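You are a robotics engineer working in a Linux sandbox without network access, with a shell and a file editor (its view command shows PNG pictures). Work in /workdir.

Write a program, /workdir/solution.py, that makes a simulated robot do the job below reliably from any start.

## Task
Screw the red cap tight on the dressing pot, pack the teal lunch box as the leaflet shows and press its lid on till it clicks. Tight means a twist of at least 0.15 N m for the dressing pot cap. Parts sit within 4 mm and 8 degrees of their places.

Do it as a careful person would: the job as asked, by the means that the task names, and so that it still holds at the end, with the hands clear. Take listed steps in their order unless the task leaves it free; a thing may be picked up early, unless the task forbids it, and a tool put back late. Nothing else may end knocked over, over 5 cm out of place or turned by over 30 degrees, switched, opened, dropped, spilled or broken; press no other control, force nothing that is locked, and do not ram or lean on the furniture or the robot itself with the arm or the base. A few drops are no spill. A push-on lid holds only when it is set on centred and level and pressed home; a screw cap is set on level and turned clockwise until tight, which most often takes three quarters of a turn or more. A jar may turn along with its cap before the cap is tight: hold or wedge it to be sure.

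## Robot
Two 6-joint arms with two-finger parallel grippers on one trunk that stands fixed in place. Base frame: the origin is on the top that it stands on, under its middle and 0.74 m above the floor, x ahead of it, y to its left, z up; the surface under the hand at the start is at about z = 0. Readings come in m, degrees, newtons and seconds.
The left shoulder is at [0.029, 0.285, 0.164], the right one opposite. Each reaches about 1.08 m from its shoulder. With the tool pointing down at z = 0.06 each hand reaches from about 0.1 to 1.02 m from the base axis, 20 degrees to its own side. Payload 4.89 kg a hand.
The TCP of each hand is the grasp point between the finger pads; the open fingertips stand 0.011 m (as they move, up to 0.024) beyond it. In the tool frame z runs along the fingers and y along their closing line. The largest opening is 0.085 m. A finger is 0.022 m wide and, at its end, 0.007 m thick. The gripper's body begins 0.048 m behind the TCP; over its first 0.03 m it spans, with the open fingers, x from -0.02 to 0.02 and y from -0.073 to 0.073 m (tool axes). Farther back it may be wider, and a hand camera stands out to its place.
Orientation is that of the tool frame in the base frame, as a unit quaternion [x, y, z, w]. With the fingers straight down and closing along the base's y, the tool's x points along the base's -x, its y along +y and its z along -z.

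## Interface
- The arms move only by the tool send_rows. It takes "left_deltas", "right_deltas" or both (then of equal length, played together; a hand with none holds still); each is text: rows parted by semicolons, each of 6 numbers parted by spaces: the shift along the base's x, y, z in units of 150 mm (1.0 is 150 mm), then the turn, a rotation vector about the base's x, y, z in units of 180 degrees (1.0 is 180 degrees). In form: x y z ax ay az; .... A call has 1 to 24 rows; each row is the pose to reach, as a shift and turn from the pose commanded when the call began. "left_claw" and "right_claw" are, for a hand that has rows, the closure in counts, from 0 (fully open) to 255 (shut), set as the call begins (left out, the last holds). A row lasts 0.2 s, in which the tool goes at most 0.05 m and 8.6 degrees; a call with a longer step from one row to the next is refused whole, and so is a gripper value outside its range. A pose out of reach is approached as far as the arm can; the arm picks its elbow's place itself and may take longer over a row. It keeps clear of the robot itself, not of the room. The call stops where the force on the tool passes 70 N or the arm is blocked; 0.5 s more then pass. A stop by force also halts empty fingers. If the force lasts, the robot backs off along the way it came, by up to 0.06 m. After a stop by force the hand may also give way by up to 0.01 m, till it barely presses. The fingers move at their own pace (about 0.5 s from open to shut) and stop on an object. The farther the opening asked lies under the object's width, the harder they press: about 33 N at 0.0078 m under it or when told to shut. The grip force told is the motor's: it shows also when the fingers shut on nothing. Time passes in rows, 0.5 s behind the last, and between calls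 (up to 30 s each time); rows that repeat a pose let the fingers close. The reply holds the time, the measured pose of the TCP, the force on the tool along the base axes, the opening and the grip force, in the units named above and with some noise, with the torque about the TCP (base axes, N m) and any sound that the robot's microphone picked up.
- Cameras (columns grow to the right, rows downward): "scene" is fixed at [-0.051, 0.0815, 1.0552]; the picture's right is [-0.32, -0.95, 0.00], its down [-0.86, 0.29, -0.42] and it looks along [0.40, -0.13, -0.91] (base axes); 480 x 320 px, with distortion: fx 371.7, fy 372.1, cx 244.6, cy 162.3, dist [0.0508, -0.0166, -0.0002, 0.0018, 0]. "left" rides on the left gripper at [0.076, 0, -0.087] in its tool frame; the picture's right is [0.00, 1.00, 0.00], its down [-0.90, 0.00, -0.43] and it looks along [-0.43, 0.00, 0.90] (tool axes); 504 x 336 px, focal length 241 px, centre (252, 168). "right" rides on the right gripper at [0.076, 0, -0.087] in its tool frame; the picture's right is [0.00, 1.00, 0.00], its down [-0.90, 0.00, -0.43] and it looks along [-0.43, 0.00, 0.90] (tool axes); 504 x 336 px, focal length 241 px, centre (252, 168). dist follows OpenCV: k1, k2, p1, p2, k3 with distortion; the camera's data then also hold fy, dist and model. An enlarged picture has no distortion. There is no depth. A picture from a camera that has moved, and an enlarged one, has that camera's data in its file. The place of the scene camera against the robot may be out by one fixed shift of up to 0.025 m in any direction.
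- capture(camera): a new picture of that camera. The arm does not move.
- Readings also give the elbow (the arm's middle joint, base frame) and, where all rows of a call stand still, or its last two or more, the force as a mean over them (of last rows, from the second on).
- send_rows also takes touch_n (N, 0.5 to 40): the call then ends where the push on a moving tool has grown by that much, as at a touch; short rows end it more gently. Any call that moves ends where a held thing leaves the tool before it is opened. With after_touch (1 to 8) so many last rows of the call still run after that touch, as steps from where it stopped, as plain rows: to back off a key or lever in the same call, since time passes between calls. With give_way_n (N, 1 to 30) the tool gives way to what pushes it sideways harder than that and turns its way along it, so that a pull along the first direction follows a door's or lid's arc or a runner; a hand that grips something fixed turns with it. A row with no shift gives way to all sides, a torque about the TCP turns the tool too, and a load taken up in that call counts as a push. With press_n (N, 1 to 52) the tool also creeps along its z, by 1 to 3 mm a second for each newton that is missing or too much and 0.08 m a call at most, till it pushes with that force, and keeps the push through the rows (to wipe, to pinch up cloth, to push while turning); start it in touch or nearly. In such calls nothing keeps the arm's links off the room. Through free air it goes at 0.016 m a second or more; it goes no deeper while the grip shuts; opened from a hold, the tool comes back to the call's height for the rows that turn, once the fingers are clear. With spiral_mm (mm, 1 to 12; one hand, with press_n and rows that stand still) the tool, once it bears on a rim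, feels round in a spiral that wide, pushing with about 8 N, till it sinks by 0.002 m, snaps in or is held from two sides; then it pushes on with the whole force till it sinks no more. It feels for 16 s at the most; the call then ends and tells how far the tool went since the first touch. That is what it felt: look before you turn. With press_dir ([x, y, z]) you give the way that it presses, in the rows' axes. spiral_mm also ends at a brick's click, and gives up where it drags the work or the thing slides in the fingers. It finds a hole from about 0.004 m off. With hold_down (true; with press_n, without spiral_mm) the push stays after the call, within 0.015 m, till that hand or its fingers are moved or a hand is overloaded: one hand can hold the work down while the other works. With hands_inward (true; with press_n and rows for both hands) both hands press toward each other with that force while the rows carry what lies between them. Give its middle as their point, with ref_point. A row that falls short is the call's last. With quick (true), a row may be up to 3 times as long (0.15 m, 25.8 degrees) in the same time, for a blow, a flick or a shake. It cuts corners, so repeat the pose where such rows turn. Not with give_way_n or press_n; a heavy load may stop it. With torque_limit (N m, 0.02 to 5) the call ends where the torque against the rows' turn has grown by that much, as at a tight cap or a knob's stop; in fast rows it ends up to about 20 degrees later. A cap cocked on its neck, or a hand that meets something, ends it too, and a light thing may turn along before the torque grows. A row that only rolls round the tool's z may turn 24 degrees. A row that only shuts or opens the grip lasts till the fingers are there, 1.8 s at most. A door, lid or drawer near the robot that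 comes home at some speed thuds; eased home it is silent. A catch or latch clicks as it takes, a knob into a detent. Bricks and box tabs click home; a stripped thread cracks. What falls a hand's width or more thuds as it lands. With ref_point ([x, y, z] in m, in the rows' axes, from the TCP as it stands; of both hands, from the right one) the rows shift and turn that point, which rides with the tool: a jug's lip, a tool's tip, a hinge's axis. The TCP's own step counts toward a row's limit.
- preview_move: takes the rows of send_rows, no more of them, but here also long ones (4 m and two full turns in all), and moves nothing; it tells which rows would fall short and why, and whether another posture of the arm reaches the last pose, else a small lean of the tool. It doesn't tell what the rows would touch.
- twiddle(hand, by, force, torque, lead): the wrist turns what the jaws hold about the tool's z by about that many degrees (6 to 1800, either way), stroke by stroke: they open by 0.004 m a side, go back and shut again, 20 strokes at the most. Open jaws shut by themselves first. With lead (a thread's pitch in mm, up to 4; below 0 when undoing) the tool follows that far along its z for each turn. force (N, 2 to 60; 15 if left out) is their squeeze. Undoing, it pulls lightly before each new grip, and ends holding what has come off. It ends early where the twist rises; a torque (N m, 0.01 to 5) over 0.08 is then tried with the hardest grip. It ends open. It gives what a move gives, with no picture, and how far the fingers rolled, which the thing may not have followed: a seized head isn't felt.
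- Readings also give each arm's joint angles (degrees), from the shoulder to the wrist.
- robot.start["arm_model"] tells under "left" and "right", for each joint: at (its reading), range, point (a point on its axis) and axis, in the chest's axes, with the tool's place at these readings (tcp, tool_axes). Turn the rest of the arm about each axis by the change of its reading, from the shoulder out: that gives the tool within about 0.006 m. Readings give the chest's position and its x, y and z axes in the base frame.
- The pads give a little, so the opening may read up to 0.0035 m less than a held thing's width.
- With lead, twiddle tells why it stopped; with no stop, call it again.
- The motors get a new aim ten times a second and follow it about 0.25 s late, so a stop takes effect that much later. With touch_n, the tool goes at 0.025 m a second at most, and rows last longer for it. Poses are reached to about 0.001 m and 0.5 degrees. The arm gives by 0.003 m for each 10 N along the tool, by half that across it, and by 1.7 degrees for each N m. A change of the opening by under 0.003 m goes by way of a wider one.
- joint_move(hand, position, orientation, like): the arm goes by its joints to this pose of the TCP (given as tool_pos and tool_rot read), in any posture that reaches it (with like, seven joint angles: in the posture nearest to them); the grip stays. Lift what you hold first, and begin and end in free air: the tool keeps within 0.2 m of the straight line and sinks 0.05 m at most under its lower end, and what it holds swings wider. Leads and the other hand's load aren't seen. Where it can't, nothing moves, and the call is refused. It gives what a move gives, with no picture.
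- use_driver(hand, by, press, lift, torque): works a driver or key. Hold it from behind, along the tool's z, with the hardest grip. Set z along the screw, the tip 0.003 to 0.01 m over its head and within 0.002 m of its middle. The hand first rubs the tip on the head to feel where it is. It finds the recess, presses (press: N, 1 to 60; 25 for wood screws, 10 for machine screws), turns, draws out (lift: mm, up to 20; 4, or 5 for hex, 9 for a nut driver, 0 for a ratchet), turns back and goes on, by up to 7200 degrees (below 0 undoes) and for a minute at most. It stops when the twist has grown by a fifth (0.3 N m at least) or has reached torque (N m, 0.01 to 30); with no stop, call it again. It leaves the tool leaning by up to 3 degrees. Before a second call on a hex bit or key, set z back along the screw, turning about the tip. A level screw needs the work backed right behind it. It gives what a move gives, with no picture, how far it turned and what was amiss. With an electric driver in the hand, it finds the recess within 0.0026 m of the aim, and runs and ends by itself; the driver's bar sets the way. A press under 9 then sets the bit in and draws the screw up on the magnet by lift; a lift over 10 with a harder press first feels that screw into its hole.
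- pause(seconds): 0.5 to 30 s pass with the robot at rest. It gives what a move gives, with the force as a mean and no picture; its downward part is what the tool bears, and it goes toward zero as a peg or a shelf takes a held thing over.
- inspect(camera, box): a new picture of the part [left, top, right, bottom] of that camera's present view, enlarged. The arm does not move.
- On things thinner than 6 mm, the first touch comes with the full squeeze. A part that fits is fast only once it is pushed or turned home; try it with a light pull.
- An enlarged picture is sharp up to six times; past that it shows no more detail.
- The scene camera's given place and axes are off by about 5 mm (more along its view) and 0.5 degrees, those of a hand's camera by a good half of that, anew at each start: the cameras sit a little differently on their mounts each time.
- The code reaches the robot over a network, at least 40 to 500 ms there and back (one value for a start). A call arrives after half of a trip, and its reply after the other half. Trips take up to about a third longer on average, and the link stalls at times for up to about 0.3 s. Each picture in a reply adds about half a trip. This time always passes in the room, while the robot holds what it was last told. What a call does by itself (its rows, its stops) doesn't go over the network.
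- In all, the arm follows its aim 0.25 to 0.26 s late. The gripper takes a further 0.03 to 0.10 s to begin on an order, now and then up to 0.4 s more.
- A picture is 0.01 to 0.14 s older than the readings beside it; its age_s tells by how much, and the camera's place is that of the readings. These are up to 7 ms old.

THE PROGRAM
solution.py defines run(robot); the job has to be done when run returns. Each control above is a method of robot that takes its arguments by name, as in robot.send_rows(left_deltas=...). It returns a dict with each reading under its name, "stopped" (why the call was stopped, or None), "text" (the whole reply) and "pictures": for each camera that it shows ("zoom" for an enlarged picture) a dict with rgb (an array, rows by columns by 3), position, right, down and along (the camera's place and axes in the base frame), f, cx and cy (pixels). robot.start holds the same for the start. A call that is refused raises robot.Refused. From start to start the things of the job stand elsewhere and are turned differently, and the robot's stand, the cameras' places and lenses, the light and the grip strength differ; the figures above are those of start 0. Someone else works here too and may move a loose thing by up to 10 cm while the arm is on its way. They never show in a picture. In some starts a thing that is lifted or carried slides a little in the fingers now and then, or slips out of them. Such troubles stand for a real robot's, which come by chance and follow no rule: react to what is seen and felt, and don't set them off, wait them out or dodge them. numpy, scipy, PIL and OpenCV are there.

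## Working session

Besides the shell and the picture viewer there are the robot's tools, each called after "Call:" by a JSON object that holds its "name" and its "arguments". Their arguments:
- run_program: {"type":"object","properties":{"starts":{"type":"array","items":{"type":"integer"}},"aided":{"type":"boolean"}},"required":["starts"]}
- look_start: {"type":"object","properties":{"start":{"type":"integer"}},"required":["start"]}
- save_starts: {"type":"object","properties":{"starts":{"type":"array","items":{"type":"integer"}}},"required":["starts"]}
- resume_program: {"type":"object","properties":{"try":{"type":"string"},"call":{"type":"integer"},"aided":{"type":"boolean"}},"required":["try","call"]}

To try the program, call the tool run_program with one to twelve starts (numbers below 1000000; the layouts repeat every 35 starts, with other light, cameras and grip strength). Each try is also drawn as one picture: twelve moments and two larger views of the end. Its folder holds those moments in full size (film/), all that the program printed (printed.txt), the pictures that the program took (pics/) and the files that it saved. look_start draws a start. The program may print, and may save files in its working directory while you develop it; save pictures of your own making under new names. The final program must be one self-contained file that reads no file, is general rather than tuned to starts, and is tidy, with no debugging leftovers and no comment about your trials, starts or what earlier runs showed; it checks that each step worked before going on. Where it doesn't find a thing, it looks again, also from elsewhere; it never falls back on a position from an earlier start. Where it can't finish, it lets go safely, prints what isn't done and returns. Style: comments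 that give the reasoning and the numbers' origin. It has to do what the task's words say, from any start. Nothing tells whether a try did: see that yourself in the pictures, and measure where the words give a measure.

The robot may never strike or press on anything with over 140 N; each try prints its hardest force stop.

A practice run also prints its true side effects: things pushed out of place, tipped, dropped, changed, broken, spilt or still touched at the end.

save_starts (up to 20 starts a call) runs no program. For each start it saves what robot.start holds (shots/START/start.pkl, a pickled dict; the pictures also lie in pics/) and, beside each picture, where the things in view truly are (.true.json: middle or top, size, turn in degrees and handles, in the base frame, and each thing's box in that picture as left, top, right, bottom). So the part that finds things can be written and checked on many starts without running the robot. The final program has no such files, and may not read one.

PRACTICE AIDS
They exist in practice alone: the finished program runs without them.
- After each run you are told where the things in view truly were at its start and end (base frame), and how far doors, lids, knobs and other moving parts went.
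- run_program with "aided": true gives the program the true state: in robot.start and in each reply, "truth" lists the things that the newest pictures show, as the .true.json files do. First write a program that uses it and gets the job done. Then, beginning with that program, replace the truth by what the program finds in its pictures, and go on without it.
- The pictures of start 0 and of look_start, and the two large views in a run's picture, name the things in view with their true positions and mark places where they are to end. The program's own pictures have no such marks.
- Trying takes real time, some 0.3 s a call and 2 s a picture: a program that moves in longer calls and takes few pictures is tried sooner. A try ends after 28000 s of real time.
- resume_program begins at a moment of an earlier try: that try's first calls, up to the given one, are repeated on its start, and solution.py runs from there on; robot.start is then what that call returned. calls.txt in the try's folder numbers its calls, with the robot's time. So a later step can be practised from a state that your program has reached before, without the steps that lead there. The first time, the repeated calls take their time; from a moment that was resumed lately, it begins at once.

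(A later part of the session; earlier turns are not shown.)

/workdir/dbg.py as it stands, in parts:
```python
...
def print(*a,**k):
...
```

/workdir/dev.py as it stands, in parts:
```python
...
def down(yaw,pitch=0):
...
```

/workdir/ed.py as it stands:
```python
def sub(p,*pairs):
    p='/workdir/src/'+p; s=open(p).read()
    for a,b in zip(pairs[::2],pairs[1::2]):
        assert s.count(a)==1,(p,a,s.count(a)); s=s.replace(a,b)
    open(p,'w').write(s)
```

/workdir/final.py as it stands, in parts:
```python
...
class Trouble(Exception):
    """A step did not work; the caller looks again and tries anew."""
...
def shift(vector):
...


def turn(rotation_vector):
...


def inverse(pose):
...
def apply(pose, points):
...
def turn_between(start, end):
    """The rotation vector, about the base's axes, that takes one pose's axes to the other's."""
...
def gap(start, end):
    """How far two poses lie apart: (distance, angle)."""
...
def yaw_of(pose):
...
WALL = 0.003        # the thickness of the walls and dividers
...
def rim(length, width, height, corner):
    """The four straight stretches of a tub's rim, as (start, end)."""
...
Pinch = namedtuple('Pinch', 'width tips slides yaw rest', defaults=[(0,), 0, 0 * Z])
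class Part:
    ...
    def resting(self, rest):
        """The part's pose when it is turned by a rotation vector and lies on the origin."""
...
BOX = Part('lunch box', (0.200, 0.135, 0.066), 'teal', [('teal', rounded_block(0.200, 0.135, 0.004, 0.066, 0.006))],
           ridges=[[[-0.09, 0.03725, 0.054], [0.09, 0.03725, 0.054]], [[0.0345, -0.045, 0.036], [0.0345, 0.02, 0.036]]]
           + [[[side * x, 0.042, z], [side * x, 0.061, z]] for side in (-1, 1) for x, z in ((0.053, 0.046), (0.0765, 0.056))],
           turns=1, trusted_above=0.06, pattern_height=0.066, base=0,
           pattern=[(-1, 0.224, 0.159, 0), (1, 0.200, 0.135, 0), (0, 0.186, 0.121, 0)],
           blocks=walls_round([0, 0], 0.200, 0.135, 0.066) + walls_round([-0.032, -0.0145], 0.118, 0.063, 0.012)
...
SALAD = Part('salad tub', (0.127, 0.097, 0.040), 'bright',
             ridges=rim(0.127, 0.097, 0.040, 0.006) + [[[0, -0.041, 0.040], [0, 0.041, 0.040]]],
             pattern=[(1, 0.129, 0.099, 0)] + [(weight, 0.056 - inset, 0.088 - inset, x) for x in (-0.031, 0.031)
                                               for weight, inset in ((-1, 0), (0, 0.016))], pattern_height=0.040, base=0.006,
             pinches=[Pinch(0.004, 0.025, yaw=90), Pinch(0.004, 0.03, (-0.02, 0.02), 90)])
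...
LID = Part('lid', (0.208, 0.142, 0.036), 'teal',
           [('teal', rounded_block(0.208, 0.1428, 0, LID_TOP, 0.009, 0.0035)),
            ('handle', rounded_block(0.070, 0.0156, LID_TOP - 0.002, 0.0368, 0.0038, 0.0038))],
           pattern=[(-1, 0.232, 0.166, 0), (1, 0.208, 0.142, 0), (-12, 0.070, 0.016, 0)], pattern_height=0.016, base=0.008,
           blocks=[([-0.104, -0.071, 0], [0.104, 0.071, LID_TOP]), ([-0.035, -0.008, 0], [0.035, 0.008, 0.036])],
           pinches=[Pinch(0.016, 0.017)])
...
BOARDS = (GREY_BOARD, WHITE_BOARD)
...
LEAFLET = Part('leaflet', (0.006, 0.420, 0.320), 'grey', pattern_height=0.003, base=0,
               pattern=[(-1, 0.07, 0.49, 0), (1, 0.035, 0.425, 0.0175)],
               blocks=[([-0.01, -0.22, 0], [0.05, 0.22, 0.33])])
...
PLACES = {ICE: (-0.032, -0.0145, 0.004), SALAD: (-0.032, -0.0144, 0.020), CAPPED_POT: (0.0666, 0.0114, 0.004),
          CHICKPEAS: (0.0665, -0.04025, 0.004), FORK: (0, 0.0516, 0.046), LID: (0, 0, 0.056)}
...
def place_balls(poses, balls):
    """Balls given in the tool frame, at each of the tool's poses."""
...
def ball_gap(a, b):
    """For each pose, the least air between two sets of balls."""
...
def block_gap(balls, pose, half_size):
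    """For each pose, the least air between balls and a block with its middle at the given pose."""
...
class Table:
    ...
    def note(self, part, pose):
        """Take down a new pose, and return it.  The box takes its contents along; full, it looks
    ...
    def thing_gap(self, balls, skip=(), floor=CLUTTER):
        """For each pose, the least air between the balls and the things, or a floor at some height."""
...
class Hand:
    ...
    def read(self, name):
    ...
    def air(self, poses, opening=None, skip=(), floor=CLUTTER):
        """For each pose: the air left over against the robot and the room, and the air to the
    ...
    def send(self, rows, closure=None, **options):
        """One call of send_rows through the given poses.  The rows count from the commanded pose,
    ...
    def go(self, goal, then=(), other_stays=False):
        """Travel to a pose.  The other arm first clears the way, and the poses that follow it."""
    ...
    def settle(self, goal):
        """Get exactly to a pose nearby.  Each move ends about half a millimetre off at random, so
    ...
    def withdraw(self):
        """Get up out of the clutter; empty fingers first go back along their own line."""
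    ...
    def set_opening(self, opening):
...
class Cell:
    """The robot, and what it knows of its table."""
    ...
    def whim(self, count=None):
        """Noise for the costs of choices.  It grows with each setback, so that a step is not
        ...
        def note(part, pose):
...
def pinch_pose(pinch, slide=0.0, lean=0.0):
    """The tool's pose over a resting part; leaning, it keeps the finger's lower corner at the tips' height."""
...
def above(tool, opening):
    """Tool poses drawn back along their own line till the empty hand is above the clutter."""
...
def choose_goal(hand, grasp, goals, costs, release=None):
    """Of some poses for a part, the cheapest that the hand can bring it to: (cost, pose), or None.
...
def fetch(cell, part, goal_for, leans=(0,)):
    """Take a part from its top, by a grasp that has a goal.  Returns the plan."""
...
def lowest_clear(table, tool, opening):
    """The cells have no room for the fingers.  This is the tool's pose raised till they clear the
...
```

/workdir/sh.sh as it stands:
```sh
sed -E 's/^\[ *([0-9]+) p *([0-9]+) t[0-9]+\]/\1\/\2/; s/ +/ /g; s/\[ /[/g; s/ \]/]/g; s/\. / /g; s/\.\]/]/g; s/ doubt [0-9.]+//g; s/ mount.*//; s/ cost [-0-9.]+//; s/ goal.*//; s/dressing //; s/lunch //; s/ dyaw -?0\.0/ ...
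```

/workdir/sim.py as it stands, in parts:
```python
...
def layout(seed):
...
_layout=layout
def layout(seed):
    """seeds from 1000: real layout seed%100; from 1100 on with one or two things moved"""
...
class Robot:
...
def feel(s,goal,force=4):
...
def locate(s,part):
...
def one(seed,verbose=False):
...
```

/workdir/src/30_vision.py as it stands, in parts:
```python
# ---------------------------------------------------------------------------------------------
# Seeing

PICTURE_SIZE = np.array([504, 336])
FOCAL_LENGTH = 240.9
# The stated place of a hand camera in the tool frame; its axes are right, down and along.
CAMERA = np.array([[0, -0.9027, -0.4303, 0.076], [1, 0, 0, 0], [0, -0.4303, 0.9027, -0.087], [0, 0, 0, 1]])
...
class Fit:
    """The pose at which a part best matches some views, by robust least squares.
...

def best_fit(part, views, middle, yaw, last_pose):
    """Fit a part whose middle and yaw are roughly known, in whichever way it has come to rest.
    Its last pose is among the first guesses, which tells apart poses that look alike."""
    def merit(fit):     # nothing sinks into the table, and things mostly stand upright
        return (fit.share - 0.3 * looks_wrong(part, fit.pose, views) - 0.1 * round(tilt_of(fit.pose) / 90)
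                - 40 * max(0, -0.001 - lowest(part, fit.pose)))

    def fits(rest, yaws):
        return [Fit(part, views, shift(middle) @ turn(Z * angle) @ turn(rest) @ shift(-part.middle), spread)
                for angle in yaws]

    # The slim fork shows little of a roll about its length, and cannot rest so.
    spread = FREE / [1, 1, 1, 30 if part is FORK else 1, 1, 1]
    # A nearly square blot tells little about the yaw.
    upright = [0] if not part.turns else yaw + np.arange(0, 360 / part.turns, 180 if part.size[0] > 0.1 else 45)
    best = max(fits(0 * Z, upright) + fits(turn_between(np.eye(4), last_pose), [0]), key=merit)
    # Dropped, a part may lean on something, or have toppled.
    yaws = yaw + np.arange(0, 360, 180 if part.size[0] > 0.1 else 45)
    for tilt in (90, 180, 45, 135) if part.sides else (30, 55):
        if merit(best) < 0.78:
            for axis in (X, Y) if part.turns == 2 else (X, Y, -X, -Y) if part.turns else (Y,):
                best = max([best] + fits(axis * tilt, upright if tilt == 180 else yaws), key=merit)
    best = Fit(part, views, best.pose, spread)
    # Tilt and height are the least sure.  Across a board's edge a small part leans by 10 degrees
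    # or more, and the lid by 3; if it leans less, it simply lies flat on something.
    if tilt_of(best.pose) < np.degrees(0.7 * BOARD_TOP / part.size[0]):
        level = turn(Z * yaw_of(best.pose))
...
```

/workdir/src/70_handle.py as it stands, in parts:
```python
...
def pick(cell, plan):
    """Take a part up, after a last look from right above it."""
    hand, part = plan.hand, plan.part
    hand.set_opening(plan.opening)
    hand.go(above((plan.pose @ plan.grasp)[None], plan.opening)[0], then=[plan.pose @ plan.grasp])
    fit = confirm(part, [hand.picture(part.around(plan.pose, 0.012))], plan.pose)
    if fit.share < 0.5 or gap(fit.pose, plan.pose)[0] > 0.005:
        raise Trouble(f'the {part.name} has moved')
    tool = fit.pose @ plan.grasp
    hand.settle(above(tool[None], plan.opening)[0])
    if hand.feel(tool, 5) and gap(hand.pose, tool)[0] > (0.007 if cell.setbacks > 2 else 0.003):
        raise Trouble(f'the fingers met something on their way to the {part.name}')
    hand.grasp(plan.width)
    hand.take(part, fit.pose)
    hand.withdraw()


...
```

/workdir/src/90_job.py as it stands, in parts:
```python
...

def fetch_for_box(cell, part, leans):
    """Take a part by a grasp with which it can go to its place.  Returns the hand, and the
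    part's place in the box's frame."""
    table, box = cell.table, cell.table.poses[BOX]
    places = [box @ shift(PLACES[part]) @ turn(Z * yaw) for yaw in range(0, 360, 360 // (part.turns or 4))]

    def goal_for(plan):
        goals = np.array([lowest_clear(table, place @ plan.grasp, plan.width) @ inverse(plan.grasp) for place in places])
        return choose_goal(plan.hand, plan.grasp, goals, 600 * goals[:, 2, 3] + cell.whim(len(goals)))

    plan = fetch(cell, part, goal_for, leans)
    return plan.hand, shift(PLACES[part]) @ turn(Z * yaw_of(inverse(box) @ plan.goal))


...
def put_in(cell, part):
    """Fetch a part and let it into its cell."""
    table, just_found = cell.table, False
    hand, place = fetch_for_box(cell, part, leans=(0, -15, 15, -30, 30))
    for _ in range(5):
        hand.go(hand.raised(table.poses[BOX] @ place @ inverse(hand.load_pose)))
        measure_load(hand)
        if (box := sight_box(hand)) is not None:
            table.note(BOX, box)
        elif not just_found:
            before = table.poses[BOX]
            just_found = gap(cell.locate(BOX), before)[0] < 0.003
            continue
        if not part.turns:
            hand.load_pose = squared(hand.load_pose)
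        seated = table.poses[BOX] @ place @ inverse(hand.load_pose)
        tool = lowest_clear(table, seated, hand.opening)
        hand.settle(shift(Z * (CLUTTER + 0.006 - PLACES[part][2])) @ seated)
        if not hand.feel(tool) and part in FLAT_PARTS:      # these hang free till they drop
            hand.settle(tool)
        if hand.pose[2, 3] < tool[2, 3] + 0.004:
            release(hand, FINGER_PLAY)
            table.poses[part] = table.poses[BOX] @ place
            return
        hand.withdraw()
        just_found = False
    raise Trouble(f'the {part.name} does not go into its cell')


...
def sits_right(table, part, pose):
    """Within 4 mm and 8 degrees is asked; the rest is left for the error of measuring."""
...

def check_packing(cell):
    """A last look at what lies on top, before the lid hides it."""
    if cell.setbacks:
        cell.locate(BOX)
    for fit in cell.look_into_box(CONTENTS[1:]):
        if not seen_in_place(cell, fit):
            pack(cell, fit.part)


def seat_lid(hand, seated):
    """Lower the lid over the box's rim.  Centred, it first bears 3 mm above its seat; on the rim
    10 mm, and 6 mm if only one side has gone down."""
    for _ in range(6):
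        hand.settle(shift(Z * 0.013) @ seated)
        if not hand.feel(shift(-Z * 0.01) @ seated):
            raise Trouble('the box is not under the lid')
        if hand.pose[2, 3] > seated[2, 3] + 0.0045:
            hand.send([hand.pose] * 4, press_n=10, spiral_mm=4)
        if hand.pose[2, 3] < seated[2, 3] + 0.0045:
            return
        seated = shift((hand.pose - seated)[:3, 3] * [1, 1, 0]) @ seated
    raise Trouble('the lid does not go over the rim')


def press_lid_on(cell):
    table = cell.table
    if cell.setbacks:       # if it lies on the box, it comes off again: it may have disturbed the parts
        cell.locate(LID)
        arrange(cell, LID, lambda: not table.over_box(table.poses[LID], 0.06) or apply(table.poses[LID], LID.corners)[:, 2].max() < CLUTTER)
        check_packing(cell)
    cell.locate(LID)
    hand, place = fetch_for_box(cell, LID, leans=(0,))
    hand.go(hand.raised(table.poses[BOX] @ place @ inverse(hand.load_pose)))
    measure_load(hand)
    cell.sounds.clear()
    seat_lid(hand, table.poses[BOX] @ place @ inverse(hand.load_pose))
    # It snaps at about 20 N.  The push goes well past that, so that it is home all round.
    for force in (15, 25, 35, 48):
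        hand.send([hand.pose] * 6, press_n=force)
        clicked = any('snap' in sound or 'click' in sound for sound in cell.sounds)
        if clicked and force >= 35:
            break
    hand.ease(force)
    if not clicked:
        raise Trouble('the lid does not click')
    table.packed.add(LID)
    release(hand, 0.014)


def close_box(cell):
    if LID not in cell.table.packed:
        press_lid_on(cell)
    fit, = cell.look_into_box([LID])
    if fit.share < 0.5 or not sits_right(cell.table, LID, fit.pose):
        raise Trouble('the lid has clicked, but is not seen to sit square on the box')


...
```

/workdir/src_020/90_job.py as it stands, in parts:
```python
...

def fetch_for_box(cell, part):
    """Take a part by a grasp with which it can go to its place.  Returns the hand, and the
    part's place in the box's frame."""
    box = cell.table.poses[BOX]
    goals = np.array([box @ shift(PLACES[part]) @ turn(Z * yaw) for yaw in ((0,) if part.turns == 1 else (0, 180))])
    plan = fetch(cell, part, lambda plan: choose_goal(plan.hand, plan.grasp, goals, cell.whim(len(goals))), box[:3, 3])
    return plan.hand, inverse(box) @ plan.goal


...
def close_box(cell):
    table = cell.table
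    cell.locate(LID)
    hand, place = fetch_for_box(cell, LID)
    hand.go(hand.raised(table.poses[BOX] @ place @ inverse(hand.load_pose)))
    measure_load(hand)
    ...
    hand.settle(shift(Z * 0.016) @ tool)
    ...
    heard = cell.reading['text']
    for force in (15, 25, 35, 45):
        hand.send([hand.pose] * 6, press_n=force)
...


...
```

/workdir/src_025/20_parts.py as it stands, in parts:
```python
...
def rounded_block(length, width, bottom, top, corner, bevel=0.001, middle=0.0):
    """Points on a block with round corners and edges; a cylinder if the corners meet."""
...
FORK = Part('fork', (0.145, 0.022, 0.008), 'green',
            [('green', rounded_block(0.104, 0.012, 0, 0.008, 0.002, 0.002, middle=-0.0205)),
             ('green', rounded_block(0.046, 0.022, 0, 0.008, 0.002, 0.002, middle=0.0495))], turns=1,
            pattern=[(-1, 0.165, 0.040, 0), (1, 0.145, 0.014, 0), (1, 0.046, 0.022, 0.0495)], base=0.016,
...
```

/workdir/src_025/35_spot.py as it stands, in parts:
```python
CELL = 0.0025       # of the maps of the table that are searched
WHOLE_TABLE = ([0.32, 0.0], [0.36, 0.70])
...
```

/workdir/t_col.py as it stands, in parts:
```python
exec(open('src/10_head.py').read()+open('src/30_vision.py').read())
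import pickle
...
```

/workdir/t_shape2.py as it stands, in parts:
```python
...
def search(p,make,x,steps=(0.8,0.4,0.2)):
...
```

```bash
cd /workdir; python - <<'E'
from ed import sub
sub('20_parts.py',"rounded_block(0.104, 0.012, 0, 0.008, 0.002, 0.002, middle=-0.0205)","rounded_block(0.104, 0.0117, 0, 0.008, 0.001, middle=-0.0205)",
"rounded_block(0.046, 0.022, 0, 0.008, 0.002, 0.002, middle=0.0495)","rounded_block(0.046, 0.0214, 0, 0.008, 0.001, middle=0.0495)")
E
grep -h "look_into_box lid" runs/02[0-9]_*/log.txt | sh sh.sh 150 | cut -d' ' -f3-; echo; grep -h "look_into_box" runs/02[58]_*/log.txt | tr '|' '\n' | grep -v " lid " | sed -E 's/.*look_into_box//' | awk '{print}' | sed -E 's/ +/ /g; s/\[ /[/g' | python -c "
import sys,re,collections,numpy as np
d=collections.defaultdict(list)
for l in sys.stdin:
    m=re.search(r' (.*?) at .*err \[(.*?)\].*sh \[(.*?)\].*misfit \[(.*?)\]',l)
    if m: d[m[1]].append([*map(float,m[2].split()),np.mean(list(map(float,m[3].split()))),*map(float,m[4].split())])
for k,v in d.items():
    v=np.array(v); print(k,len(v),'rms',np.sqrt((v[:,:3]**2).mean(0)).round(1),'sh',np.sort(v[:,3])[:3],'misfit',np.sort(v[:,4])[-6:],np.sort(v[:,5])[-3:])
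"
```

```text
lid at [374 114 73] err [-0.3 0.5 -1] tilt 0.2/0 sh [0.99 0.99] misfit [1.7 0.2]
lid at [189 54 74] err [-0.8 0.2 0.1] tilt 0.5/0 dyaw -0.2 sh [0.85 0.94] misfit [0.9 0.5]
lid at [183 -11 73] err [-0.1 0.1 -1.5] tilt 0.5/0 dyaw 0.2 sh [0.97 0.9] misfit [1.7 0.5]
lid at [204 92 73] err [0.2 -0 -1.1] tilt 0.0/0 dyaw -0.8 sh [0.95 1] misfit [1.4 0.5]
lid at [351 27 73] err [0.6 0.4 -0.5] tilt 0.3/0 dyaw -0.2 sh [0.76 0.78] misfit [1.2 0.8]
lid at [376 113 73] err [-0.1 -0.2 -1] tilt 0.6/0 dyaw 0.2 sh [0.83 0.83] misfit [1.1 0.7]
lid at [351 3 73] err [0 0.4 -0.8] tilt 0.1/0 dyaw 0.5 sh [0.95 0.92] misfit [0.8 0.2]
lid at [214 -81 74] err [0.9 0.2 -0.4] tilt 0.4/0 dyaw 0.6 sh [0.69 0.97] misfit [0.8 0.4]
lid at [379 -9 73] err [0.2 -0.9 -1.2] tilt 0.9/0 dyaw -0.2 sh [0.83 0.77] misfit [2 1]
lid at [384 -48 74] err [0.1 -0 -0.1] tilt 0.6/0 dyaw -0.7 sh [0.93 0.77] misfit [0.6 0.7]
lid at [376 115 74] err [0.3 0.4 0.3] tilt 0.5/0 dyaw 0.6 sh [0.28 0.96] misfit [1.5 0.7]
lid at [347 1 74] err [0.6 1.2 -0.3] tilt 0.5/0 dyaw -0.2 sh [0.99 0.77] misfit [1.3 0.5]
lid at [283 -66 74] err [-0.5 0.5 -0.1] tilt 0.7/0 dyaw 0.3 sh [0.69 0.99] misfit [1.4 0.7]
lid at [218 39 73] err [0.3 0.1 -0.6] tilt 0.0/0 dyaw 0.1 sh [0.94 0.96] misfit [0.8 0]
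lid at [281 27 70] err [0.1 0 -4.4] tilt 0.9/0 dyaw 0.3 sh [0.5 0.73] misfit [4.6 0.9]
lid at [281 27 69] err [0.4 -0.1 -4.6] tilt 0.6/0 dyaw 0.5 sh [0.72 0.67] misfit [4.8 0.6]
lid at [281 27 72] err [0.2 0.2 -2.4] tilt 0.3/0 dyaw 0.4 sh [0.74 0.88] misfit [2.7 0.3]
lid at [370 70 74] err [0.3 -0.6 0.3] tilt 0.2/0 dyaw -0.4 sh [0.99 0.98] misfit [0.5 0.3]
lid at [209 -102 74] err [0.4 0.4 0.4] tilt 0.4/0 dyaw -0.2 sh [0.8 1] misfit [0.7 0.5]
lid at [373 -54 73] err [0.3 -0.1 -0.6] tilt 0.2/0 dyaw -0.1 sh [0.93 0.99] misfit [1 0.5]
lid at [221 89 73] err [-0.3 -0.7 -1.4] tilt 0.3/0 sh [0.93 0.93] misfit [1.6 0.3]
lid at [189 57 75] err [-0.1 0.2 0.5] tilt 0.4/0 sh [0.95 0.98] misfit [0.9 0.6]
lid at [252 -33 73] err [0 -0.7 -1.1] tilt 0.2/0 dyaw -0.2 sh [0.83 0.97] misfit [1.6 0.2]
lid at [379 -106 73] err [0.3 -0.5 -1.3] tilt 0.5/0 dyaw 0.6 sh [0.99 0.91] misfit [1.4 0.6]
lid at [220 17 74] err [1.2 0.3 -0.4] tilt 1.0/0 dyaw -0.6 sh [0.95 0.93] misfit [1.4 1]

ice brick 16 rms [0.8 0.8 1. ] sh [0.415 0.5   0.545] misfit [1.3 1.4 1.4 1.8 1.8 2.5] [0.9 1.  1. ]
salad tub 32 rms [0.6 0.5 1. ] sh [0.69  0.73  0.795] misfit [2.  2.1 2.2 2.2 2.3 3. ] [1.6 1.8 2.3]
capped dressing pot 32 rms [0.5 0.5 1.1] sh [0.695 0.705 0.75 ] misfit [1.8 1.9 1.9 1.9 2.  2.2] [0.9 0.9 1.2]
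chickpea tub 32 rms [0.7 0.5 1.3] sh [0.705 0.725 0.725] misfit [2.1 2.1 2.1 2.3 2.4 2.8] [1.5 1.6 1.7]
fork 34 rms [0.7 0.6 0.9] sh [0.535 0.615 0.675] misfit [1.7 1.9 2.  2.6 3.  4.2] [1.1 1.4 2. ]
```

```bash
cd /workdir; export OMP_NUM_THREADS=1 OPENBLAS_NUM_THREADS=1; python - <<'E'
from ed import sub
sub('30_vision.py','''    best = max(fits(0 * Z, upright) + fits(turn_between(np.eye(4), last_pose), [0]), key=merit)
''','''    best = max(fits(0 * Z, upright) + fits(turn_between(np.eye(4), last_pose), [0]), key=merit)
    if part is SALAD:       # its two halves look alike, and one may have been taken for the other
        best = max([best] + [Fit(part, views, best.pose @ shift(X * x), spread) for x in (-0.062, 0.062)], key=merit)
''','''

def best_fit(''','''

def best_fit(''')
sub('35_spot.py','CELL = 0.0025       # of the maps of the table that are searched','''

# ---------------------------------------------------------------------------------------------
# Spotting things in wide pictures

GRID = 0.0025       # the step of the maps of the table that are searched''')
s=open('src/35_spot.py').read().replace('CELL','GRID'); open('src/35_spot.py','w').write(s)
sub('70_handle.py','if fit.share < 0.5 or gap(fit.pose, plan.pose)[0] > 0.005:','if fit.share < 0.45 or gap(fit.pose, plan.pose)[0] > 0.005:')
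sub('90_job.py','''    """Lower the lid over the box's rim.  Centred, it first bears 3 mm above its seat; on the rim
    10 mm, and 6 mm if only one side has gone down."""
    for _ in range(6):''','''    """Lower the lid over the box's rim.  Centred, it first bears 2 mm above its seat; on the rim
    10 mm, and 5 mm if only one side has gone down."""
    for _ in range(6):''','''        if hand.pose[2, 3] > seated[2, 3] + 0.0045:
            hand.send([hand.pose] * 4, press_n=10, spiral_mm=4)
        if hand.pose[2, 3] < seated[2, 3] + 0.0045:
            return
''','''        # A touch on the rim tells the height better than the camera did.
        centred = max(seated[2, 3] + 0.0032, min(hand.pose[2, 3] - 0.0065, seated[2, 3] + 0.005))
        if hand.pose[2, 3] > centred:
            hand.send([hand.pose] * 4, press_n=10, spiral_mm=4)
        if hand.pose[2, 3] < centred:
            return
''','(15, 25, 35, 48)','(15, 25, 35, 45)','''    if fit.share < 0.5 or not sits_right(cell.table, LID, fit.pose):
''','''    # The edges of the box, which has its colour, can make it seem lower than the rim lets it be.
    pose = shift(Z * max(0, PLACES[LID][2] - fit.pose[2, 3])) @ fit.pose
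    if fit.share < 0.5 or not sits_right(cell.table, LID, pose):
''')
E
sh mk.sh; cat sim.py; cat t_ex.py | head -30
```

```text
2019 final.py
# kinematic stand-in: perfect motion, perfect sight; tests the planning only
exec(open('off.py').read())
import collections
def rest(part,xy,yaw,boards,lying=False):
    R=turn(Z*yaw)@(turn(Y*90) if lying else np.eye(4))@shift(-part.middle); P=apply(R,part.hull); R[2,3]-=P[:,2].min(); P=apply(R,part.hull); P=P[P[:,2]<0.004]
    P=np.vstack([P*s+P.mean(0)*(1-s) for s in np.linspace(0,1,12)]); W=P+[*xy,0]
    h=np.max([(np.abs(apply(inverse(b),W)[:,:2])<q.size[:2]/2).all(1)*0.008 for q,b in boards.items()],0)
    from scipy.optimize import linprog
    r=linprog([1,0,0],A_ub=-np.c_[np.ones(len(P)),P[:,:2]],b_ub=-h,bounds=[(None,None)]*3).x
    return shift([*xy,r[0]])@turn(np.degrees([r[2],-r[1],0]))@R
def layout(seed):
    g=np.random.default_rng(seed); u=g.uniform
    while True:
        ly=u(-0.1,0.1); lx=g.choice([0.606,0.606,0.56]); P={}
        P[LEAFLET]=shift([lx-0.09,ly,0])@turn(Y*LEAFLET_LEAN)
        B={GREY_BOARD:shift([lx-0.25,ly-0.265,0])@turn(Z*u(-4,4)),WHITE_BOARD:shift([lx-0.25-u(0,.03),ly+0.25+u(0,.03),0])@turn(Z*u(-10,5))}; P.update(B)
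        P[BOX]=shift([u(0.18,0.385),ly+u(-.06,.07),0])@turn(Z*u(0,360))
        P[FORK]=B[WHITE_BOARD]@shift([-0.024,0,0.016])@turn(-Z*90)
        def free(p,T):
            b=place_balls(T[None],p.balls)*[1,1,0,1]
            if ball_gap(b,np.array([[0,0,0,.07],[.06,.42,0,.1],[.06,-.42,0,.1]]))[0]<0.01 or (b[0,:,0]+b[0,:,3]).max()>lx-0.09 and np.abs(b[0,:,1]-ly).min()<0.23: return False
            return all(block_gap(b,shift(U[:3,3]*[1,1,0])@turn(Z*yaw_of(U)),q.size/2*[1,1,9])[0]>0.012 for q,U in P.items() if q not in(LEAFLET,*BOARDS) and q is not p)
        if not free(BOX,P[BOX]) or min(block_gap(place_balls(P[BOX][None],BOX.balls)*[1,1,0,1],U,q.size/2)[0] for q,U in B.items())<0: continue
        R={LID:(.3,.43,ly-.42,ly-.2),SALAD:(.36,.5,ly+.15,ly+.37),ICE:(.04,.35,ly+.1,ly+.36),CHICKPEAS:(.06,.42,-.35,.1),POT:(0,.46,-.48,-.03),CAP:(.02,.42,-.49,-.05)}
        for p,(a,b,c,d) in R.items():
            for _ in range(100):
                T=rest(p,(u(a,b),u(c,d)),u(0,360),B,p in(POT,) and u()<0.2 or p is CHICKPEAS and u()<0.1)
                if free(p,T): P[p]=T; break
            else: break
        else: return P
import re
REAL={}
for line in open('v/starts.txt'):
    if line[0]!=' ': cur=REAL.setdefault(int(line.split()[0]),{})
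    else:
        m=re.match(r'\s+(.*?) (\[.*?\]) (\[.*?\]) (\S+) (\S+)',line); cur[m[1].strip()]=(eval(m[2]),float(m[4]),float(m[5]))
for k,extra in eval(open('v/extra.txt').read()).items(): REAL[k]={**extra,**REAL[k]}
_layout=layout
def layout(seed):
    """seeds from 1000: real layout seed%100; from 1100 on with one or two things moved"""
    if seed<1000: return _layout(seed)
    g=np.random.default_rng(seed); u=g.uniform; R=REAL[seed%100]; P={}
    lx,ly,_=R['lunch box leafle'][0]; P[LEAFLET]=shift([lx-0.094,ly,0])@turn(Y*LEAFLET_LEAN)
    B={}
    for b,n,y in((GREY_BOARD,'grey lunch box b',-0.265),(WHITE_BOARD,'white lunch box',0.25)):
        c,yaw,_=R.get(n,([lx-0.25,ly+y,0],-90,0)); B[b]=shift([c[0],c[1],0])@turn(Z*(yaw+90))
    P.update(B)
    def free(p,T):
        b=place_balls(T[None],p.balls)*[1,1,0,1]
        if ball_gap(b,np.array([[0,0,0,.07],[.06,.42,0,.1],[.06,-.42,0,.1]]))[0]<0.01 or (b[0,:,0]-b[0,:,3]).min()<-0.02 or (b[0,:,0]+b[0,:,3]).max()>lx-0.094 and np.abs(b[0,:,1]-ly).min()<0.23: return False
        if p is BOX and min(block_gap(b,U,q.size/2)[0] for q,U in B.items())<0: return False
        return all(block_gap(b,shift(U[:3,3]*[1,1,0])@turn(Z*yaw_of(U)),q.size/2*[1,1,9])[0]>0.008 for q,U in P.items() if q not in(LEAFLET,*BOARDS) and q is not p)
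    P[FORK]=B[WHITE_BOARD]@shift([-0.024,0,0.016])@turn(-Z*90); lying={}
    for n,p in NAMES.items():
        if n in R and p is not FORK: c,yaw,t=R[n]; lying[p]=t>60; P[p]=rest(p,c[:2],yaw,B,t>60)
    for n,p in NAMES.items():
        while p not in P:
            T=rest(p,(u(.1,.4),u(-.4,.3)),u(0,360),B)
            if free(p,T): P[p]=T
    if seed>=1100:
        for p in g.choice([BOX,BOX,LID,ICE,SALAD,CHICKPEAS,POT,CAP,CAP],2):
            for _ in range(30):
                T=rest(p,apply(P[p],p.middle)[:2]+apply(turn(Z*u(0,360)),X*u(0.03,0.1))[:2],yaw_of(P[p])+u(-10,10),B,lying.get(p,False))
                if free(p,T): P[p]=T; break
    return P
class Robot:
    class Refused(Exception): pass
    def __init__(s):
        s.rows=0; s.start={'stopped':None,'text':'heard: snap','time':0}; s.least=9
        for side,y in(('left',.24),('right',-.24)): setpose(Fake_(s.start),side,pointing_down([.32,y,.38],0),0.085); s.start[side+'_grip_force']=0; s.start[side+'_wrist_torque']=[0,0,0.4]; s.start[side+'_ft_force']=[0,0,0]
    def pause(s,**k): return s.start
    def send_rows(s,**k):
        side='left' if 'left_deltas' in k else 'right'; h=s.cell.hands[side]; T0=h.pose; Ts=[]
        for row in k[side+'_deltas'].split(';'):
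            v=np.array(row.split(),float); T=turn(v[3:]*180)@T0; T[:3,3]=T0[:3,3]+v[:3]*0.15; Ts.append(T)
        s.rows+=len(Ts)+3; assert len(Ts)<=24
        for a,b in zip([T0]+Ts,Ts):
            d,an=gap(a,b); assert d<=0.05 and (an<=8.6 or d<0.001 and an<=24),(d,an)
        op=h.opening if side+'_claw' not in k else 0.085*(1-k[side+'_claw']/255)
        setpose(s.cell,side,Ts[-1],op); s.start['stopped']='torque' if 'torque_limit' in k else None
        if not solve_arm(side,np.array(Ts))[1].all(): EV.append('OUT OF REACH '+where())
        return s.start
class Fake_:
    def __init__(s,r): s.reading=r
def where():
    import inspect; return '<'.join(f.function for f in inspect.stack(0)[2:9] if f.function not in('w','send','persist','run','<module>','one','send_rows'))
class Fit:
    def __init__(s,part,views,guess,*a,**k): s.part,s.pose,s.share,s.shares,s.doubt,s.hits=part,guess,1.0,np.ones(2),np.zeros(6),100
Hand.picture=lambda s,p=None:View(s)
def _grasp(s,w): s.cell.reading[s.side+'_opening']=w; s.grip=w
Hand.grasp=_grasp
_feel=Hand.feel
def feel(s,goal,force=4):
    if s.load and 'set_down' in where2(): goal=shift(Z*0.02)@goal
    w=where2()
    if 'screw_cap_on' in w[1] or 'seat_lid' in w[1]: _feel(s,shift(Z*0.012)@goal,force); return True
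    if 'touch_top' in w[1]: _feel(s,shift(Z*0.008)@goal,force); return True
    return _feel(s,goal,force)
def where2():
    import inspect; return [f.function for f in inspect.stack(0)[1:4]]
Hand.feel=feel
def locate(s,part):
    pose=s.table.poses[part]; p=apply(pose,part.middle)
    for k in range(2): s.look_at(p,0.18+0.8*part.radius,lambda a,d:0,(part,))
    return pose
Cell.locate=locate
import itertools as _it; _tw=_it.cycle([0,0.3])
def read_twist(h): return next(_tw)
_pi=release
def release(h,p):
    if p<0.01: RISE.append((h.load.name[:4],round(180-tilt_of(h.pose)),round(1000*apply(h.pose,Z*fingertip(h.opening))[2])))
    _pi(h,p)
RISE=[]
_rel=plan_move
def plan_move(c,p,*a,**k): EV.append('reloc '+p.name); return _rel(c,p,*a,**k)
def one(seed,verbose=False):
    global EV,CELL_
    EV=[]; r=Robot(); out=[]
    def explore(c): r.cell=c; c.table.poses=layout(seed); globals()['CELL_']=c
    Cell.explore=explore
    def pr(t): 
        import traceback; e=sys.exc_info()[1]
        EV.append(t+(' @'+'>'.join(f.name for f in traceback.extract_tb(e.__traceback__)[1:]) if e else ''))
    globals()['print']=pr
    t0=time.time()
    try: run(r)
    finally: del globals()['print']
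    return EV,r.rows*0.2,time.time()-t0
if __name__=='__main__' and len(sys.argv)>1:
    ok=0;n=0
    for seed in [k for k in range(int(sys.argv[1]),int(sys.argv[2])) if k<1000 or k%100<23]:
        ev,t,cpu=one(seed); good='packed and shut' in ev[-1]; ok+=good; n+=1
        ev=[e.replace('Setback: ','!') for e in ev if 'packed and shut' not in e]; C=collections.Counter(ev)
        if any(not e.startswith('reloc') for e in ev) or len(sys.argv)>3: print(seed,'ok' if good else 'FAIL',f'{t:.0f}s cpu {cpu:.0f}',[f'{v}x {k[:130]}' for k,v in C.items()],flush=True)
    print(ok,'of',n,sorted(collections.Counter(RISE).items()))
exec(open('off.py').read())
import os
parts=[BYNAME[n] for n in sys.argv[1].split(',')]; runs=sys.argv[2:] or sorted(glob.glob('runs/018*'))
ims=[];lab=[]
for p in parts:
    E=[];t0=time.time()
    for r in runs:
        V=views(r,'examine',p); k=0
        while k+3<len(V):
            w=V[k:k+4]
            if w[1].focal<245 and p.size[0]<0.1: k+=1; continue
            k+=4; t=w[3].truth.get(TN[p])
            if not t or 'start35' in r and p in(ICE,SALAD): continue
            pts=[];sc=[]
            for v in w[::2]:
                s,pose=spot(p,[v],(t['centre'][:2],[0.1,0.1]))[0]; pts.append(apply(pose,Z*p.pattern_height)); sc.append(s)
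                if p.sides: pts[-1]=blot_middle(v,p,pts[-1])
            mid=meeting_point(w[1::2],pts)+p.middle-Z*p.pattern_height
            f=best_fit(p,w[1::2],mid,yaw_of(pose)); free=Fit(p,w[1::2],f.pose,FREE,NEAR_REACH); per=360/p.turns if p.turns else 1e-9
            e=(apply(f.pose,p.middle)-t['centre'])*1000; ef=(apply(free.pose,p.middle)-t['centre'])*1000
            row=[*e,tilt_of(f.pose)-t['tilt'],(yaw_of(f.pose)-t['yaw']+per/2)%per-per/2,ef[2],tilt_of(free.pose)-t['tilt'],f.share,f.shares.min(),min(sc),np.linalg.norm(mid-t['centre'])*1000]; E.append(row)
            if abs(e).max()>1.5 or abs(row[3])>2.5 or abs(row[4])>2 or f.share<0.68:
                print('  ',r[-7:],w[0].id,t['tilt'],np.round(row,2)); ims+=[draw(v,p,f.pose) for v in w[1::2]]; lab+=[r[-7:]]*2
    E=np.array(E); print(p.name,len(E),'med',np.median(E,0).round(2),'mad',np.median(abs(E-np.median(E,0)),0).round(2),'min',E[:,7:10].min(0).round(2),f'{(time.time()-t0)/len(E):.1f}s')
if ims: mont(ims[:12],'v/m.png',4,0.75,lab)
```

```bash
cd /workdir; export OMP_NUM_THREADS=1 OPENBLAS_NUM_THREADS=1; grep -h "lunch box " v/starts.txt | grep teal | cut -c1-90 | head -30; grep -h "examine lunch box\|sight_box None" runs/0[12]*/log.txt | wc -l; cat > t_bx.py <<'E'
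import sys; sys.argv=sys.argv[:1]
exec(open('sim.py').read())
for seed in (1122,1422): P=layout(seed); print(seed,P[BOX][:3,3].round(3),round(yaw_of(P[BOX])))
r=Robot(); c=Cell(r); r.cell=c; P=layout(1022); c.table.poses={k:v for k,v in P.items() if k in (LEAFLET,*BOARDS)}
def reach(part,leans):
    t=c.table; box=t.poses[BOX]; pinch=part.pinches[0]
    places=[box@shift(PLACES[part])@turn(Z*yaw) for yaw in range(0,360,360//(part.turns or 4))]
    for lean in leans:
      for back in ((0,180) if part.turns==1 else (0,)):
        for slide in pinch.slides:
            g=inverse(part.resting(pinch.rest))@pinch_pose(pinch,slide,lean)@turn(Z*back)
            goals=np.array([lowest_clear(t,p@g,pinch.width)@inverse(g) for p in places])
            for h in c.hands.values():
                if choose_goal(h,g,goals,goals[:,2,3]): return True
    return False
for yaw in (0,45,90,135,180,225,270,315):
    print('yaw',yaw)
    for x in (0.12,0.14,0.16,0.18):
        row=''
        for y in np.arange(-0.15,0.16,0.05):
            B=shift([x,y,0])@turn(Z*yaw); c.table.poses[BOX]=B
            if ball_gap(place_balls(B[None],BOX.balls)*[1,1,0,1],np.array([[0,0,0,.052]]))[0]<0: row+=' ###  '; continue
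            row+=' '+''.join(p.name[0:1] if not reach(p,(0,) if p is LID else (0,-15,15,-30,30)) else '' for p in PLACES).ljust(5,'.')
        print(x,row,flush=True)
E
timeout 550 python t_bx.py
```

```text
     teal lunch box [0.278, 0.027, 0.033] [0.2, 0.135, 0.066] -94.0 0
     teal lunch box [0.204, 0.092, 0.033] [0.2, 0.135, 0.066] -174.0 0
     teal lunch box [0.372, 0.114, 0.033] [0.2, 0.135, 0.066] -87.0 0
     teal lunch box [0.189, 0.054, 0.033] [0.2, 0.135, 0.066] 175.0 0
     teal lunch box [0.183, -0.012, 0.033] [0.2, 0.135, 0.066] -9.0 0
     teal lunch box [0.352, 0.004, 0.033] [0.2, 0.135, 0.066] 16.0 0
     teal lunch box [0.344, 0.002, 0.033] [0.2, 0.135, 0.066] -87.0 0
     teal lunch box [0.28, -0.067, 0.033] [0.2, 0.135, 0.066] -87.0 0
     teal lunch box [0.217, 0.039, 0.033] [0.2, 0.135, 0.066] -179.0 0
     teal lunch box [0.215, -0.08, 0.033] [0.2, 0.135, 0.066] -107.0 0
     teal lunch box [0.37, 0.07, 0.033] [0.2, 0.135, 0.066] -13.0 0
     teal lunch box [0.378, -0.007, 0.033] [0.2, 0.135, 0.066] 59.0 0
     teal lunch box [0.384, -0.048, 0.033] [0.2, 0.135, 0.066] 98.0 0
     teal lunch box [0.345, 0.026, 0.033] [0.2, 0.135, 0.066] -88.0 0
     teal lunch box [0.374, 0.11, 0.033] [0.2, 0.135, 0.066] -73.0 0
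     teal lunch box [0.208, -0.101, 0.033] [0.2, 0.135, 0.066] -3.0 0
     teal lunch box [0.373, -0.055, 0.033] [0.2, 0.135, 0.066] -109.0 0
     teal lunch box [0.375, 0.114, 0.033] [0.2, 0.135, 0.066] 131.0 0
     teal lunch box [0.219, 0.091, 0.033] [0.2, 0.135, 0.066] 162.0 0
     teal lunch box [0.189, 0.056, 0.033] [0.2, 0.135, 0.066] 23.0 0
     teal lunch box [0.25, -0.032, 0.033] [0.2, 0.135, 0.066] 87.0 0
     teal lunch box [0.377, -0.106, 0.033] [0.2, 0.135, 0.066] -171.0 0
     teal lunch box [0.219, 0.016, 0.033] [0.2, 0.135, 0.066] 81.0 0
180
1122 [ 0.18  -0.008 -0.004] 83
1422 [ 0.166 -0.018 -0.004] 81
yaw 0
0.12  ..... ###   ###   ###   ###   ###   .....
0.14  ..... ..... ###   ###   ###   ..... .....
0.16  ..... ..... ..... s.... ..... ..... .....
0.18  ..... ..... ..... ..... ..... ..... .....
yaw 45
0.12  ..... f.... fl... ###   ###   s.... .....
0.14  ..... f.... f.... ###   ###   ..... .....
0.16  ..... ..... ..... ###   ..... ..... .....
0.18  ..... ..... ..... ..... ..... ..... .....
yaw 90
0.12  ..... ..... fl... fl... fl... ..... .....
0.14  ..... ..... ..... fl... ..... ..... .....
0.16  ..... ..... ..... f.... ..... ..... .....
0.18  ..... ..... ..... f.... ..... ..... .....
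yaw 135
0.12  ..... ..... ###   ###   fl... f.... .....
0.14  ..... ..... ###   ###   f.... f.... .....
0.16  ..... ..... ..... ###   ..... ..... .....
0.18  ..... ..... ..... ..... ..... ..... .....
yaw 180
0.12  ..... ###   ###   ###   ###   ###   .....
0.14  ..... c.... ###   ###   ###   ..... .....
0.16  ..... ..... c.... c.... ..... ..... .....
0.18  ..... ..... ..... ..... ..... ..... .....
yaw 225
0.12  ..... ..... cl... ###   ###   ..... .....
0.14  ..... ..... c.... ###   ###   ..... .....
0.16  ..... ..... c.... ###   ..... ..... .....
0.18  ..... ..... c.... c.... ..... ..... .....
yaw 270
0.12  ..... ..... il... il... cl... c.... .....
0.14  ..... ..... ..... l.... c.... c.... .....
0.16  ..... ..... ..... ..... c.... ..... .....
0.18  ..... ..... ..... ..... ..... ..... .....
yaw 315
0.12  ..... ..... ###   ###   il... ..... .....
0.14  ..... ..... ###   ###   i.... ..... .....
0.16  ..... ..... ..... ###   ..... ..... .....
0.18  ..... ..... ..... ..... ..... ..... .....
```

```bash
cd /workdir; export OMP_NUM_THREADS=1 OPENBLAS_NUM_THREADS=1; grep -l "sight_box None" runs/0[12]*/log.txt; sed -i 's/(0,-15,15,-30,30)) else/(0,-15,15,-30,30,-45,45)) else/; s/^def reach/FORK.pinches[0]=FORK.pinches[0]._replace(slides=(0,-0.01,0.01,-0.025,-0.04))\ndef reach/; s/for yaw in (0,45,90,135,180,225,270,315)/for yaw in (45,90,180,225,270)/' t_bx.py; timeout 550 python t_bx.py
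```

```text
runs/023_start2/log.txt
runs/024_start12/log.txt
runs/028_start21/log.txt
1122 [ 0.18  -0.008 -0.004] 83
1422 [ 0.166 -0.018 -0.004] 81
yaw 45
0.12  ..... ..... fl... ###   ###   ..... .....
0.14  ..... ..... f.... ###   ###   ..... .....
0.16  ..... ..... ..... ###   ..... ..... .....
0.18  ..... ..... ..... ..... ..... ..... .....
yaw 90
0.12  ..... ..... l.... fl... fl... ..... .....
0.14  ..... ..... ..... fl... ..... ..... .....
0.16  ..... ..... ..... ..... ..... ..... .....
0.18  ..... ..... ..... ..... ..... ..... .....
yaw 180
0.12  ..... ###   ###   ###   ###   ###   .....
0.14  ..... c.... ###   ###   ###   ..... .....
0.16  ..... ..... c.... c.... ..... ..... .....
0.18  ..... ..... ..... ..... ..... ..... .....
yaw 225
0.12  ..... ..... cl... ###   ###   ..... .....
0.14  ..... ..... c.... ###   ###   ..... .....
0.16  ..... ..... c.... ###   ..... ..... .....
0.18  ..... ..... c.... c.... ..... ..... .....
yaw 270
0.12  ..... ..... il... il... cl... c.... .....
0.14  ..... ..... ..... l.... c.... c.... .....
0.16  ..... ..... ..... ..... c.... ..... .....
0.18  ..... ..... ..... ..... ..... ..... .....
```

```bash
cd /workdir; export OMP_NUM_THREADS=1 OPENBLAS_NUM_THREADS=1; cp -r src src_029; python - <<'E'
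from ed import sub
sub('90_job.py','''def fetch_for_box(cell, part, leans):
    """Take a part by a grasp with which it can go to its place.  Returns the hand, and the
    part's place in the box's frame."""
    table, box = cell.table, cell.table.poses[BOX]
    places = [box @ shift(PLACES[part]) @ turn(Z * yaw) for yaw in range(0, 360, 360 // (part.turns or 4))]

    def goal_for(plan):
        goals = np.array([lowest_clear(table, place @ plan.grasp, plan.width) @ inverse(plan.grasp) for place in places])
        return choose_goal(plan.hand, plan.grasp, goals, 600 * goals[:, 2, 3] + cell.whim(len(goals)))

    plan = fetch(cell, part, goal_for, leans)
    return plan.hand, shift(PLACES[part]) @ turn(Z * yaw_of(inverse(box) @ plan.goal))
''','''def goal_in_box(hand, part, grasp):
    """The best pose at which the hand can let a part into its place: (cost, pose), or None."""
    table = hand.cell.table
    tools = [table.poses[BOX] @ shift(PLACES[part]) @ turn(Z * yaw) @ grasp for yaw in range(0, 360, 360 // (part.turns or 4))]
    goals = np.array([lowest_clear(table, tool, part.pinches[0].width) for tool in tools]) @ inverse(grasp)
    return choose_goal(hand, grasp, goals, 600 * goals[:, 2, 3] + hand.cell.whim(len(goals)))


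def leans_for(part):
    """The lid is pressed on along the tool; the other parts may be held aslant, to reach further."""
    return (0,) if part is LID else (0, -15, 15, -30, 30)


def fetch_for_box(cell, part):
    """Take a part by a grasp with which it can go to its place.  Returns the hand, and the
    part's place in the box's frame."""
    plan = fetch(cell, part, lambda plan: goal_in_box(plan.hand, part, plan.grasp), leans_for(part))
    return plan.hand, shift(PLACES[part]) @ turn(Z * yaw_of(inverse(cell.table.poses[BOX]) @ plan.goal))


def can_be_filled(cell, box):
    """Whether all that is still to be packed could be brought to the box, if it stood at a pose."""
    table, before = cell.table, cell.table.poses[BOX]
    table.note(BOX, box)
    possible = all(any(goal_in_box(hand, part, pinch_pose(part.pinches[0], 0, lean) @ turn(Z * back))
                       for lean in leans_for(part) for back in ((0, 180) if part.turns == 1 else (0,))
                       for hand in cell.hands.values())
                   for part in PLACES.keys() - table.packed)
    table.note(BOX, before)
    return possible


def draw_box(cell, move):
    """Slide the box over the table by one of its walls.  Returns whether a hand could get at one."""
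    table, opening = cell.table, 0.014
    grasps = [turn(Z * yaw) @ shift(Y * (BOX.size[0 if yaw % 180 else 1] - WALL) / 2) @ pinch_pose(Pinch(WALL, 0.054), slide)
              @ turn(Z * back) for slide in (0, -0.035, 0.035) for yaw in range(0, 360, 90) for back in (0, 180)]
    for hand, grasp in itertools.product(cell.hands.values(), grasps):
        tools = np.array([table.poses[BOX] @ grasp, move @ table.poses[BOX] @ grasp])
        tools = np.concatenate([tools, above(tools, opening)])
        if hand.air(tools, opening)[0].min() > 0.002 and hand.air(tools[:1], opening, floor=0)[1] > 0.002:
            hand.set_opening(opening)
            hand.go(tools[2], then=tools)
            hand.settle(tools[2])
            if hand.feel(tools[0]):
                raise Trouble('the fingers met something on their way to the box')
            hand.grasp(WALL)
            hand.feel(tools[1], 12)
            hand.set_opening(opening)
            hand.withdraw()
            return True
    return False


def bring_box_within_reach(cell):
    """Right before the mast there is no room for a hand.  Draw the box out, no further than needed."""
    table, box = cell.table, cell.table.poses[BOX]
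    if can_be_filled(cell, box):
        return
    for distance, bearing in itertools.product((0.03, 0.045, 0.07), (0, 40, -40, 80, -80)):
        move = shift(apply(turn(Z * bearing), X * distance))
        free = table.thing_gap(place_balls((move @ box)[None], BOX.balls), (BOX, *table.packed), -1) > 0.004
        if free and can_be_filled(cell, shift(-X * 0.005) @ move @ box) and draw_box(cell, move):
            cell.locate(BOX)
            return
''',"fetch_for_box(cell, part, leans=(0, -15, 15, -30, 30))","fetch_for_box(cell, part)","fetch_for_box(cell, LID, leans=(0,))","fetch_for_box(cell, LID)",
'''        cell.locate(BOX)
    pose = cell.locate(part)
''','''        cell.locate(BOX)
    bring_box_within_reach(cell)
    pose = cell.locate(part)
''','''        check_packing(cell)
    cell.locate(LID)
''','''        check_packing(cell)
        bring_box_within_reach(cell)
    cell.locate(LID)
''')
s=open('sim.py').read()
s=s.replace("_rel=plan_move","""_db=draw_box
def draw_box(c,m):
    r=_db(c,m)
    if r: EV.append('drew box '+str(m[:2,3].round(3))); c.table.note(BOX,m@c.table.poses[BOX])
    return r
_rel=plan_move""")
s=s.replace('''    if seed<1000: return _layout(seed)
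''','''    if seed<1000: return _layout(seed)
    if seed>=5000:
        g=np.random.default_rng(seed); P=layout(1000+seed%100); del P[BOX]
        for _ in range(1000):
            T=shift([g.uniform(0.12,0.18),g.uniform(-.07,.07),0])@turn(Z*g.uniform(0,360)); b=place_balls(T[None],BOX.balls)*[1,1,0,1]
            if ball_gap(b,np.array([[0,0,0,.06]]))[0]>0 and all(block_gap(b,shift(U[:3,3]*[1,1,0])@turn(Z*yaw_of(U)),q.size/2*[1,1,9])[0]>0.008 for q,U in P.items()): break
        P[BOX]=T; return P
''')
open('sim.py','w').write(s)
E
sh mk.sh; (timeout 560 python sim.py 5000 5012 v > v/a.txt &) ; timeout 560 python sim.py 5012 5023 v; cat v/a.txt
```

```text
2074 final.py
5012 ok 324s cpu 28 ['1x reloc cap']
5013 ok 376s cpu 48 ['1x reloc dressing pot', '1x reloc cap']
5014 ok 382s cpu 47 ['1x reloc dressing pot', '3x reloc chickpea tub', '2x !the chickpea tub cannot be moved to where it is needed. @pack>put_in>fetch_for_box>fetch>arrange>plan_move>plan_move']
5015 ok 365s cpu 42 ['1x reloc dressing pot', '1x reloc cap']
5016 ok 325s cpu 32 ['1x reloc cap']
5017 ok 376s cpu 33 ['2x reloc dressing pot']
5018 ok 374s cpu 20 ['1x drew box [0.012 0.069]']
5019 ok 346s cpu 21 ['1x drew box [0.045 0.   ]']
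5020 ok 358s cpu 25 ['1x reloc cap', '1x drew box [0.03 0.  ]']
5021 FAIL 191s cpu 50 ['1x reloc dressing pot', '8x reloc ice brick', '8x !the ice brick cannot be moved to where it is needed. @pack>put_in>fetch_for_box>fetch>arrange>plan_move>plan_move', '1x Not done: pack the ice brick, pack the salad tub, pack the capped dressing pot, pack the chickpea tub, pack the fork, check the pa']
5022 ok 369s cpu 24 ['1x reloc cap', '1x drew box [ 0.023 -0.019]']
10 of 11 [(('capp', 0, 55), 8), (('capp', 0, 66), 1), (('capp', 15, 57), 1), (('chic', 0, 67), 4), (('chic', 15, 69), 3), (('fork', 0, 68), 9), (('fork', 15, 70), 1), (('ice ', 0, 26), 10), (('sala', 0, 45), 10)]
5000 ok 415s cpu 35 ['2x reloc dressing pot', '1x reloc cap', '1x drew box [0.03 0.  ]']
5001 FAIL 50s cpu 52 ['8x reloc dressing pot', '8x !the dressing pot cannot be moved to where it is needed. @cap_pot>screw_cap_on>arrange>plan_move>plan_move', '1x Not done: screw the cap tight, pack the ice brick, pack the salad tub, pack the capped dressing pot, pack the chickpea tub, pack t']
5002 ok 393s cpu 35 ['1x reloc dressing pot', '1x drew box [ 0.012 -0.069]']
5003 ok 394s cpu 34 ['1x drew box [0.03 0.  ]', '1x reloc chickpea tub']
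5004 ok 340s cpu 26 []
5005 ok 380s cpu 59 ['1x reloc cap']
5006 FAIL 307s cpu 37 ['1x reloc dressing pot', '8x !no hand can reach the chickpea tub. @pack>coax>touch_top', '1x Not done: pack the chickpea tub, pack the fork, check the packing, press the lid on.']
5007 ok 397s cpu 27 ['1x reloc cap', '1x reloc chickpea tub']
5008 ok 350s cpu 20 ['1x reloc dressing pot']
5009 ok 359s cpu 25 ['1x reloc dressing pot', '1x reloc cap']
```

```bash
cd /workdir; export OMP_NUM_THREADS=1 OPENBLAS_NUM_THREADS=1; cat > t_bx.py <<'E'
import sys; sys.argv=sys.argv[:1]
exec(open('sim.py').read())
for seed in (5021,5001,5006,5014):
    P=layout(seed); T=P[BOX]; b=place_balls(T[None],BOX.balls)*[1,1,0,1]
    print(seed,T[:3,3].round(3),round(yaw_of(T)),ball_gap(b,np.array([[0,0,0,.06]])).round(3),[(q.name,round(g,3),U[:2,3].round(2)) for q,U in P.items() if q is not BOX and (g:=block_gap(b,shift(U[:3,3]*[1,1,0])@turn(Z*yaw_of(U)),q.size/2*[1,1,9])[0])<0.04])
E
python t_bx.py
```

```text
5021 [0.12  0.058 0.   ] 108 [0.006] [('white board', np.float64(0.01), array([0.35, 0.12])), ('ice brick', np.float64(0.013), array([0.22, 0.1 ]))]
5001 [0.16  0.012 0.   ] 180 [0.001] [('grey board', np.float64(-0.01), array([ 0.36, -0.16])), ('chickpea tub', np.float64(0.008), array([ 0.3 , -0.03])), ('dressing pot', np.float64(-0.02), array([ 0.15, -0.03]))]
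5006 [0.145 0.012 0.   ] -133 [-0.025] [('ice brick', np.float64(0.037), array([0.23, 0.18])), ('chickpea tub', np.float64(-0.026), array([0.18, 0.03]))]
5014 [0.14  0.052 0.   ] 67 [-0.017] [('ice brick', np.float64(0.022), array([0.05, 0.21])), ('chickpea tub', np.float64(-0.03), array([0.2 , 0.06])), ('dressing pot', np.float64(0.005), array([ 0.16, -0.09]))]
```

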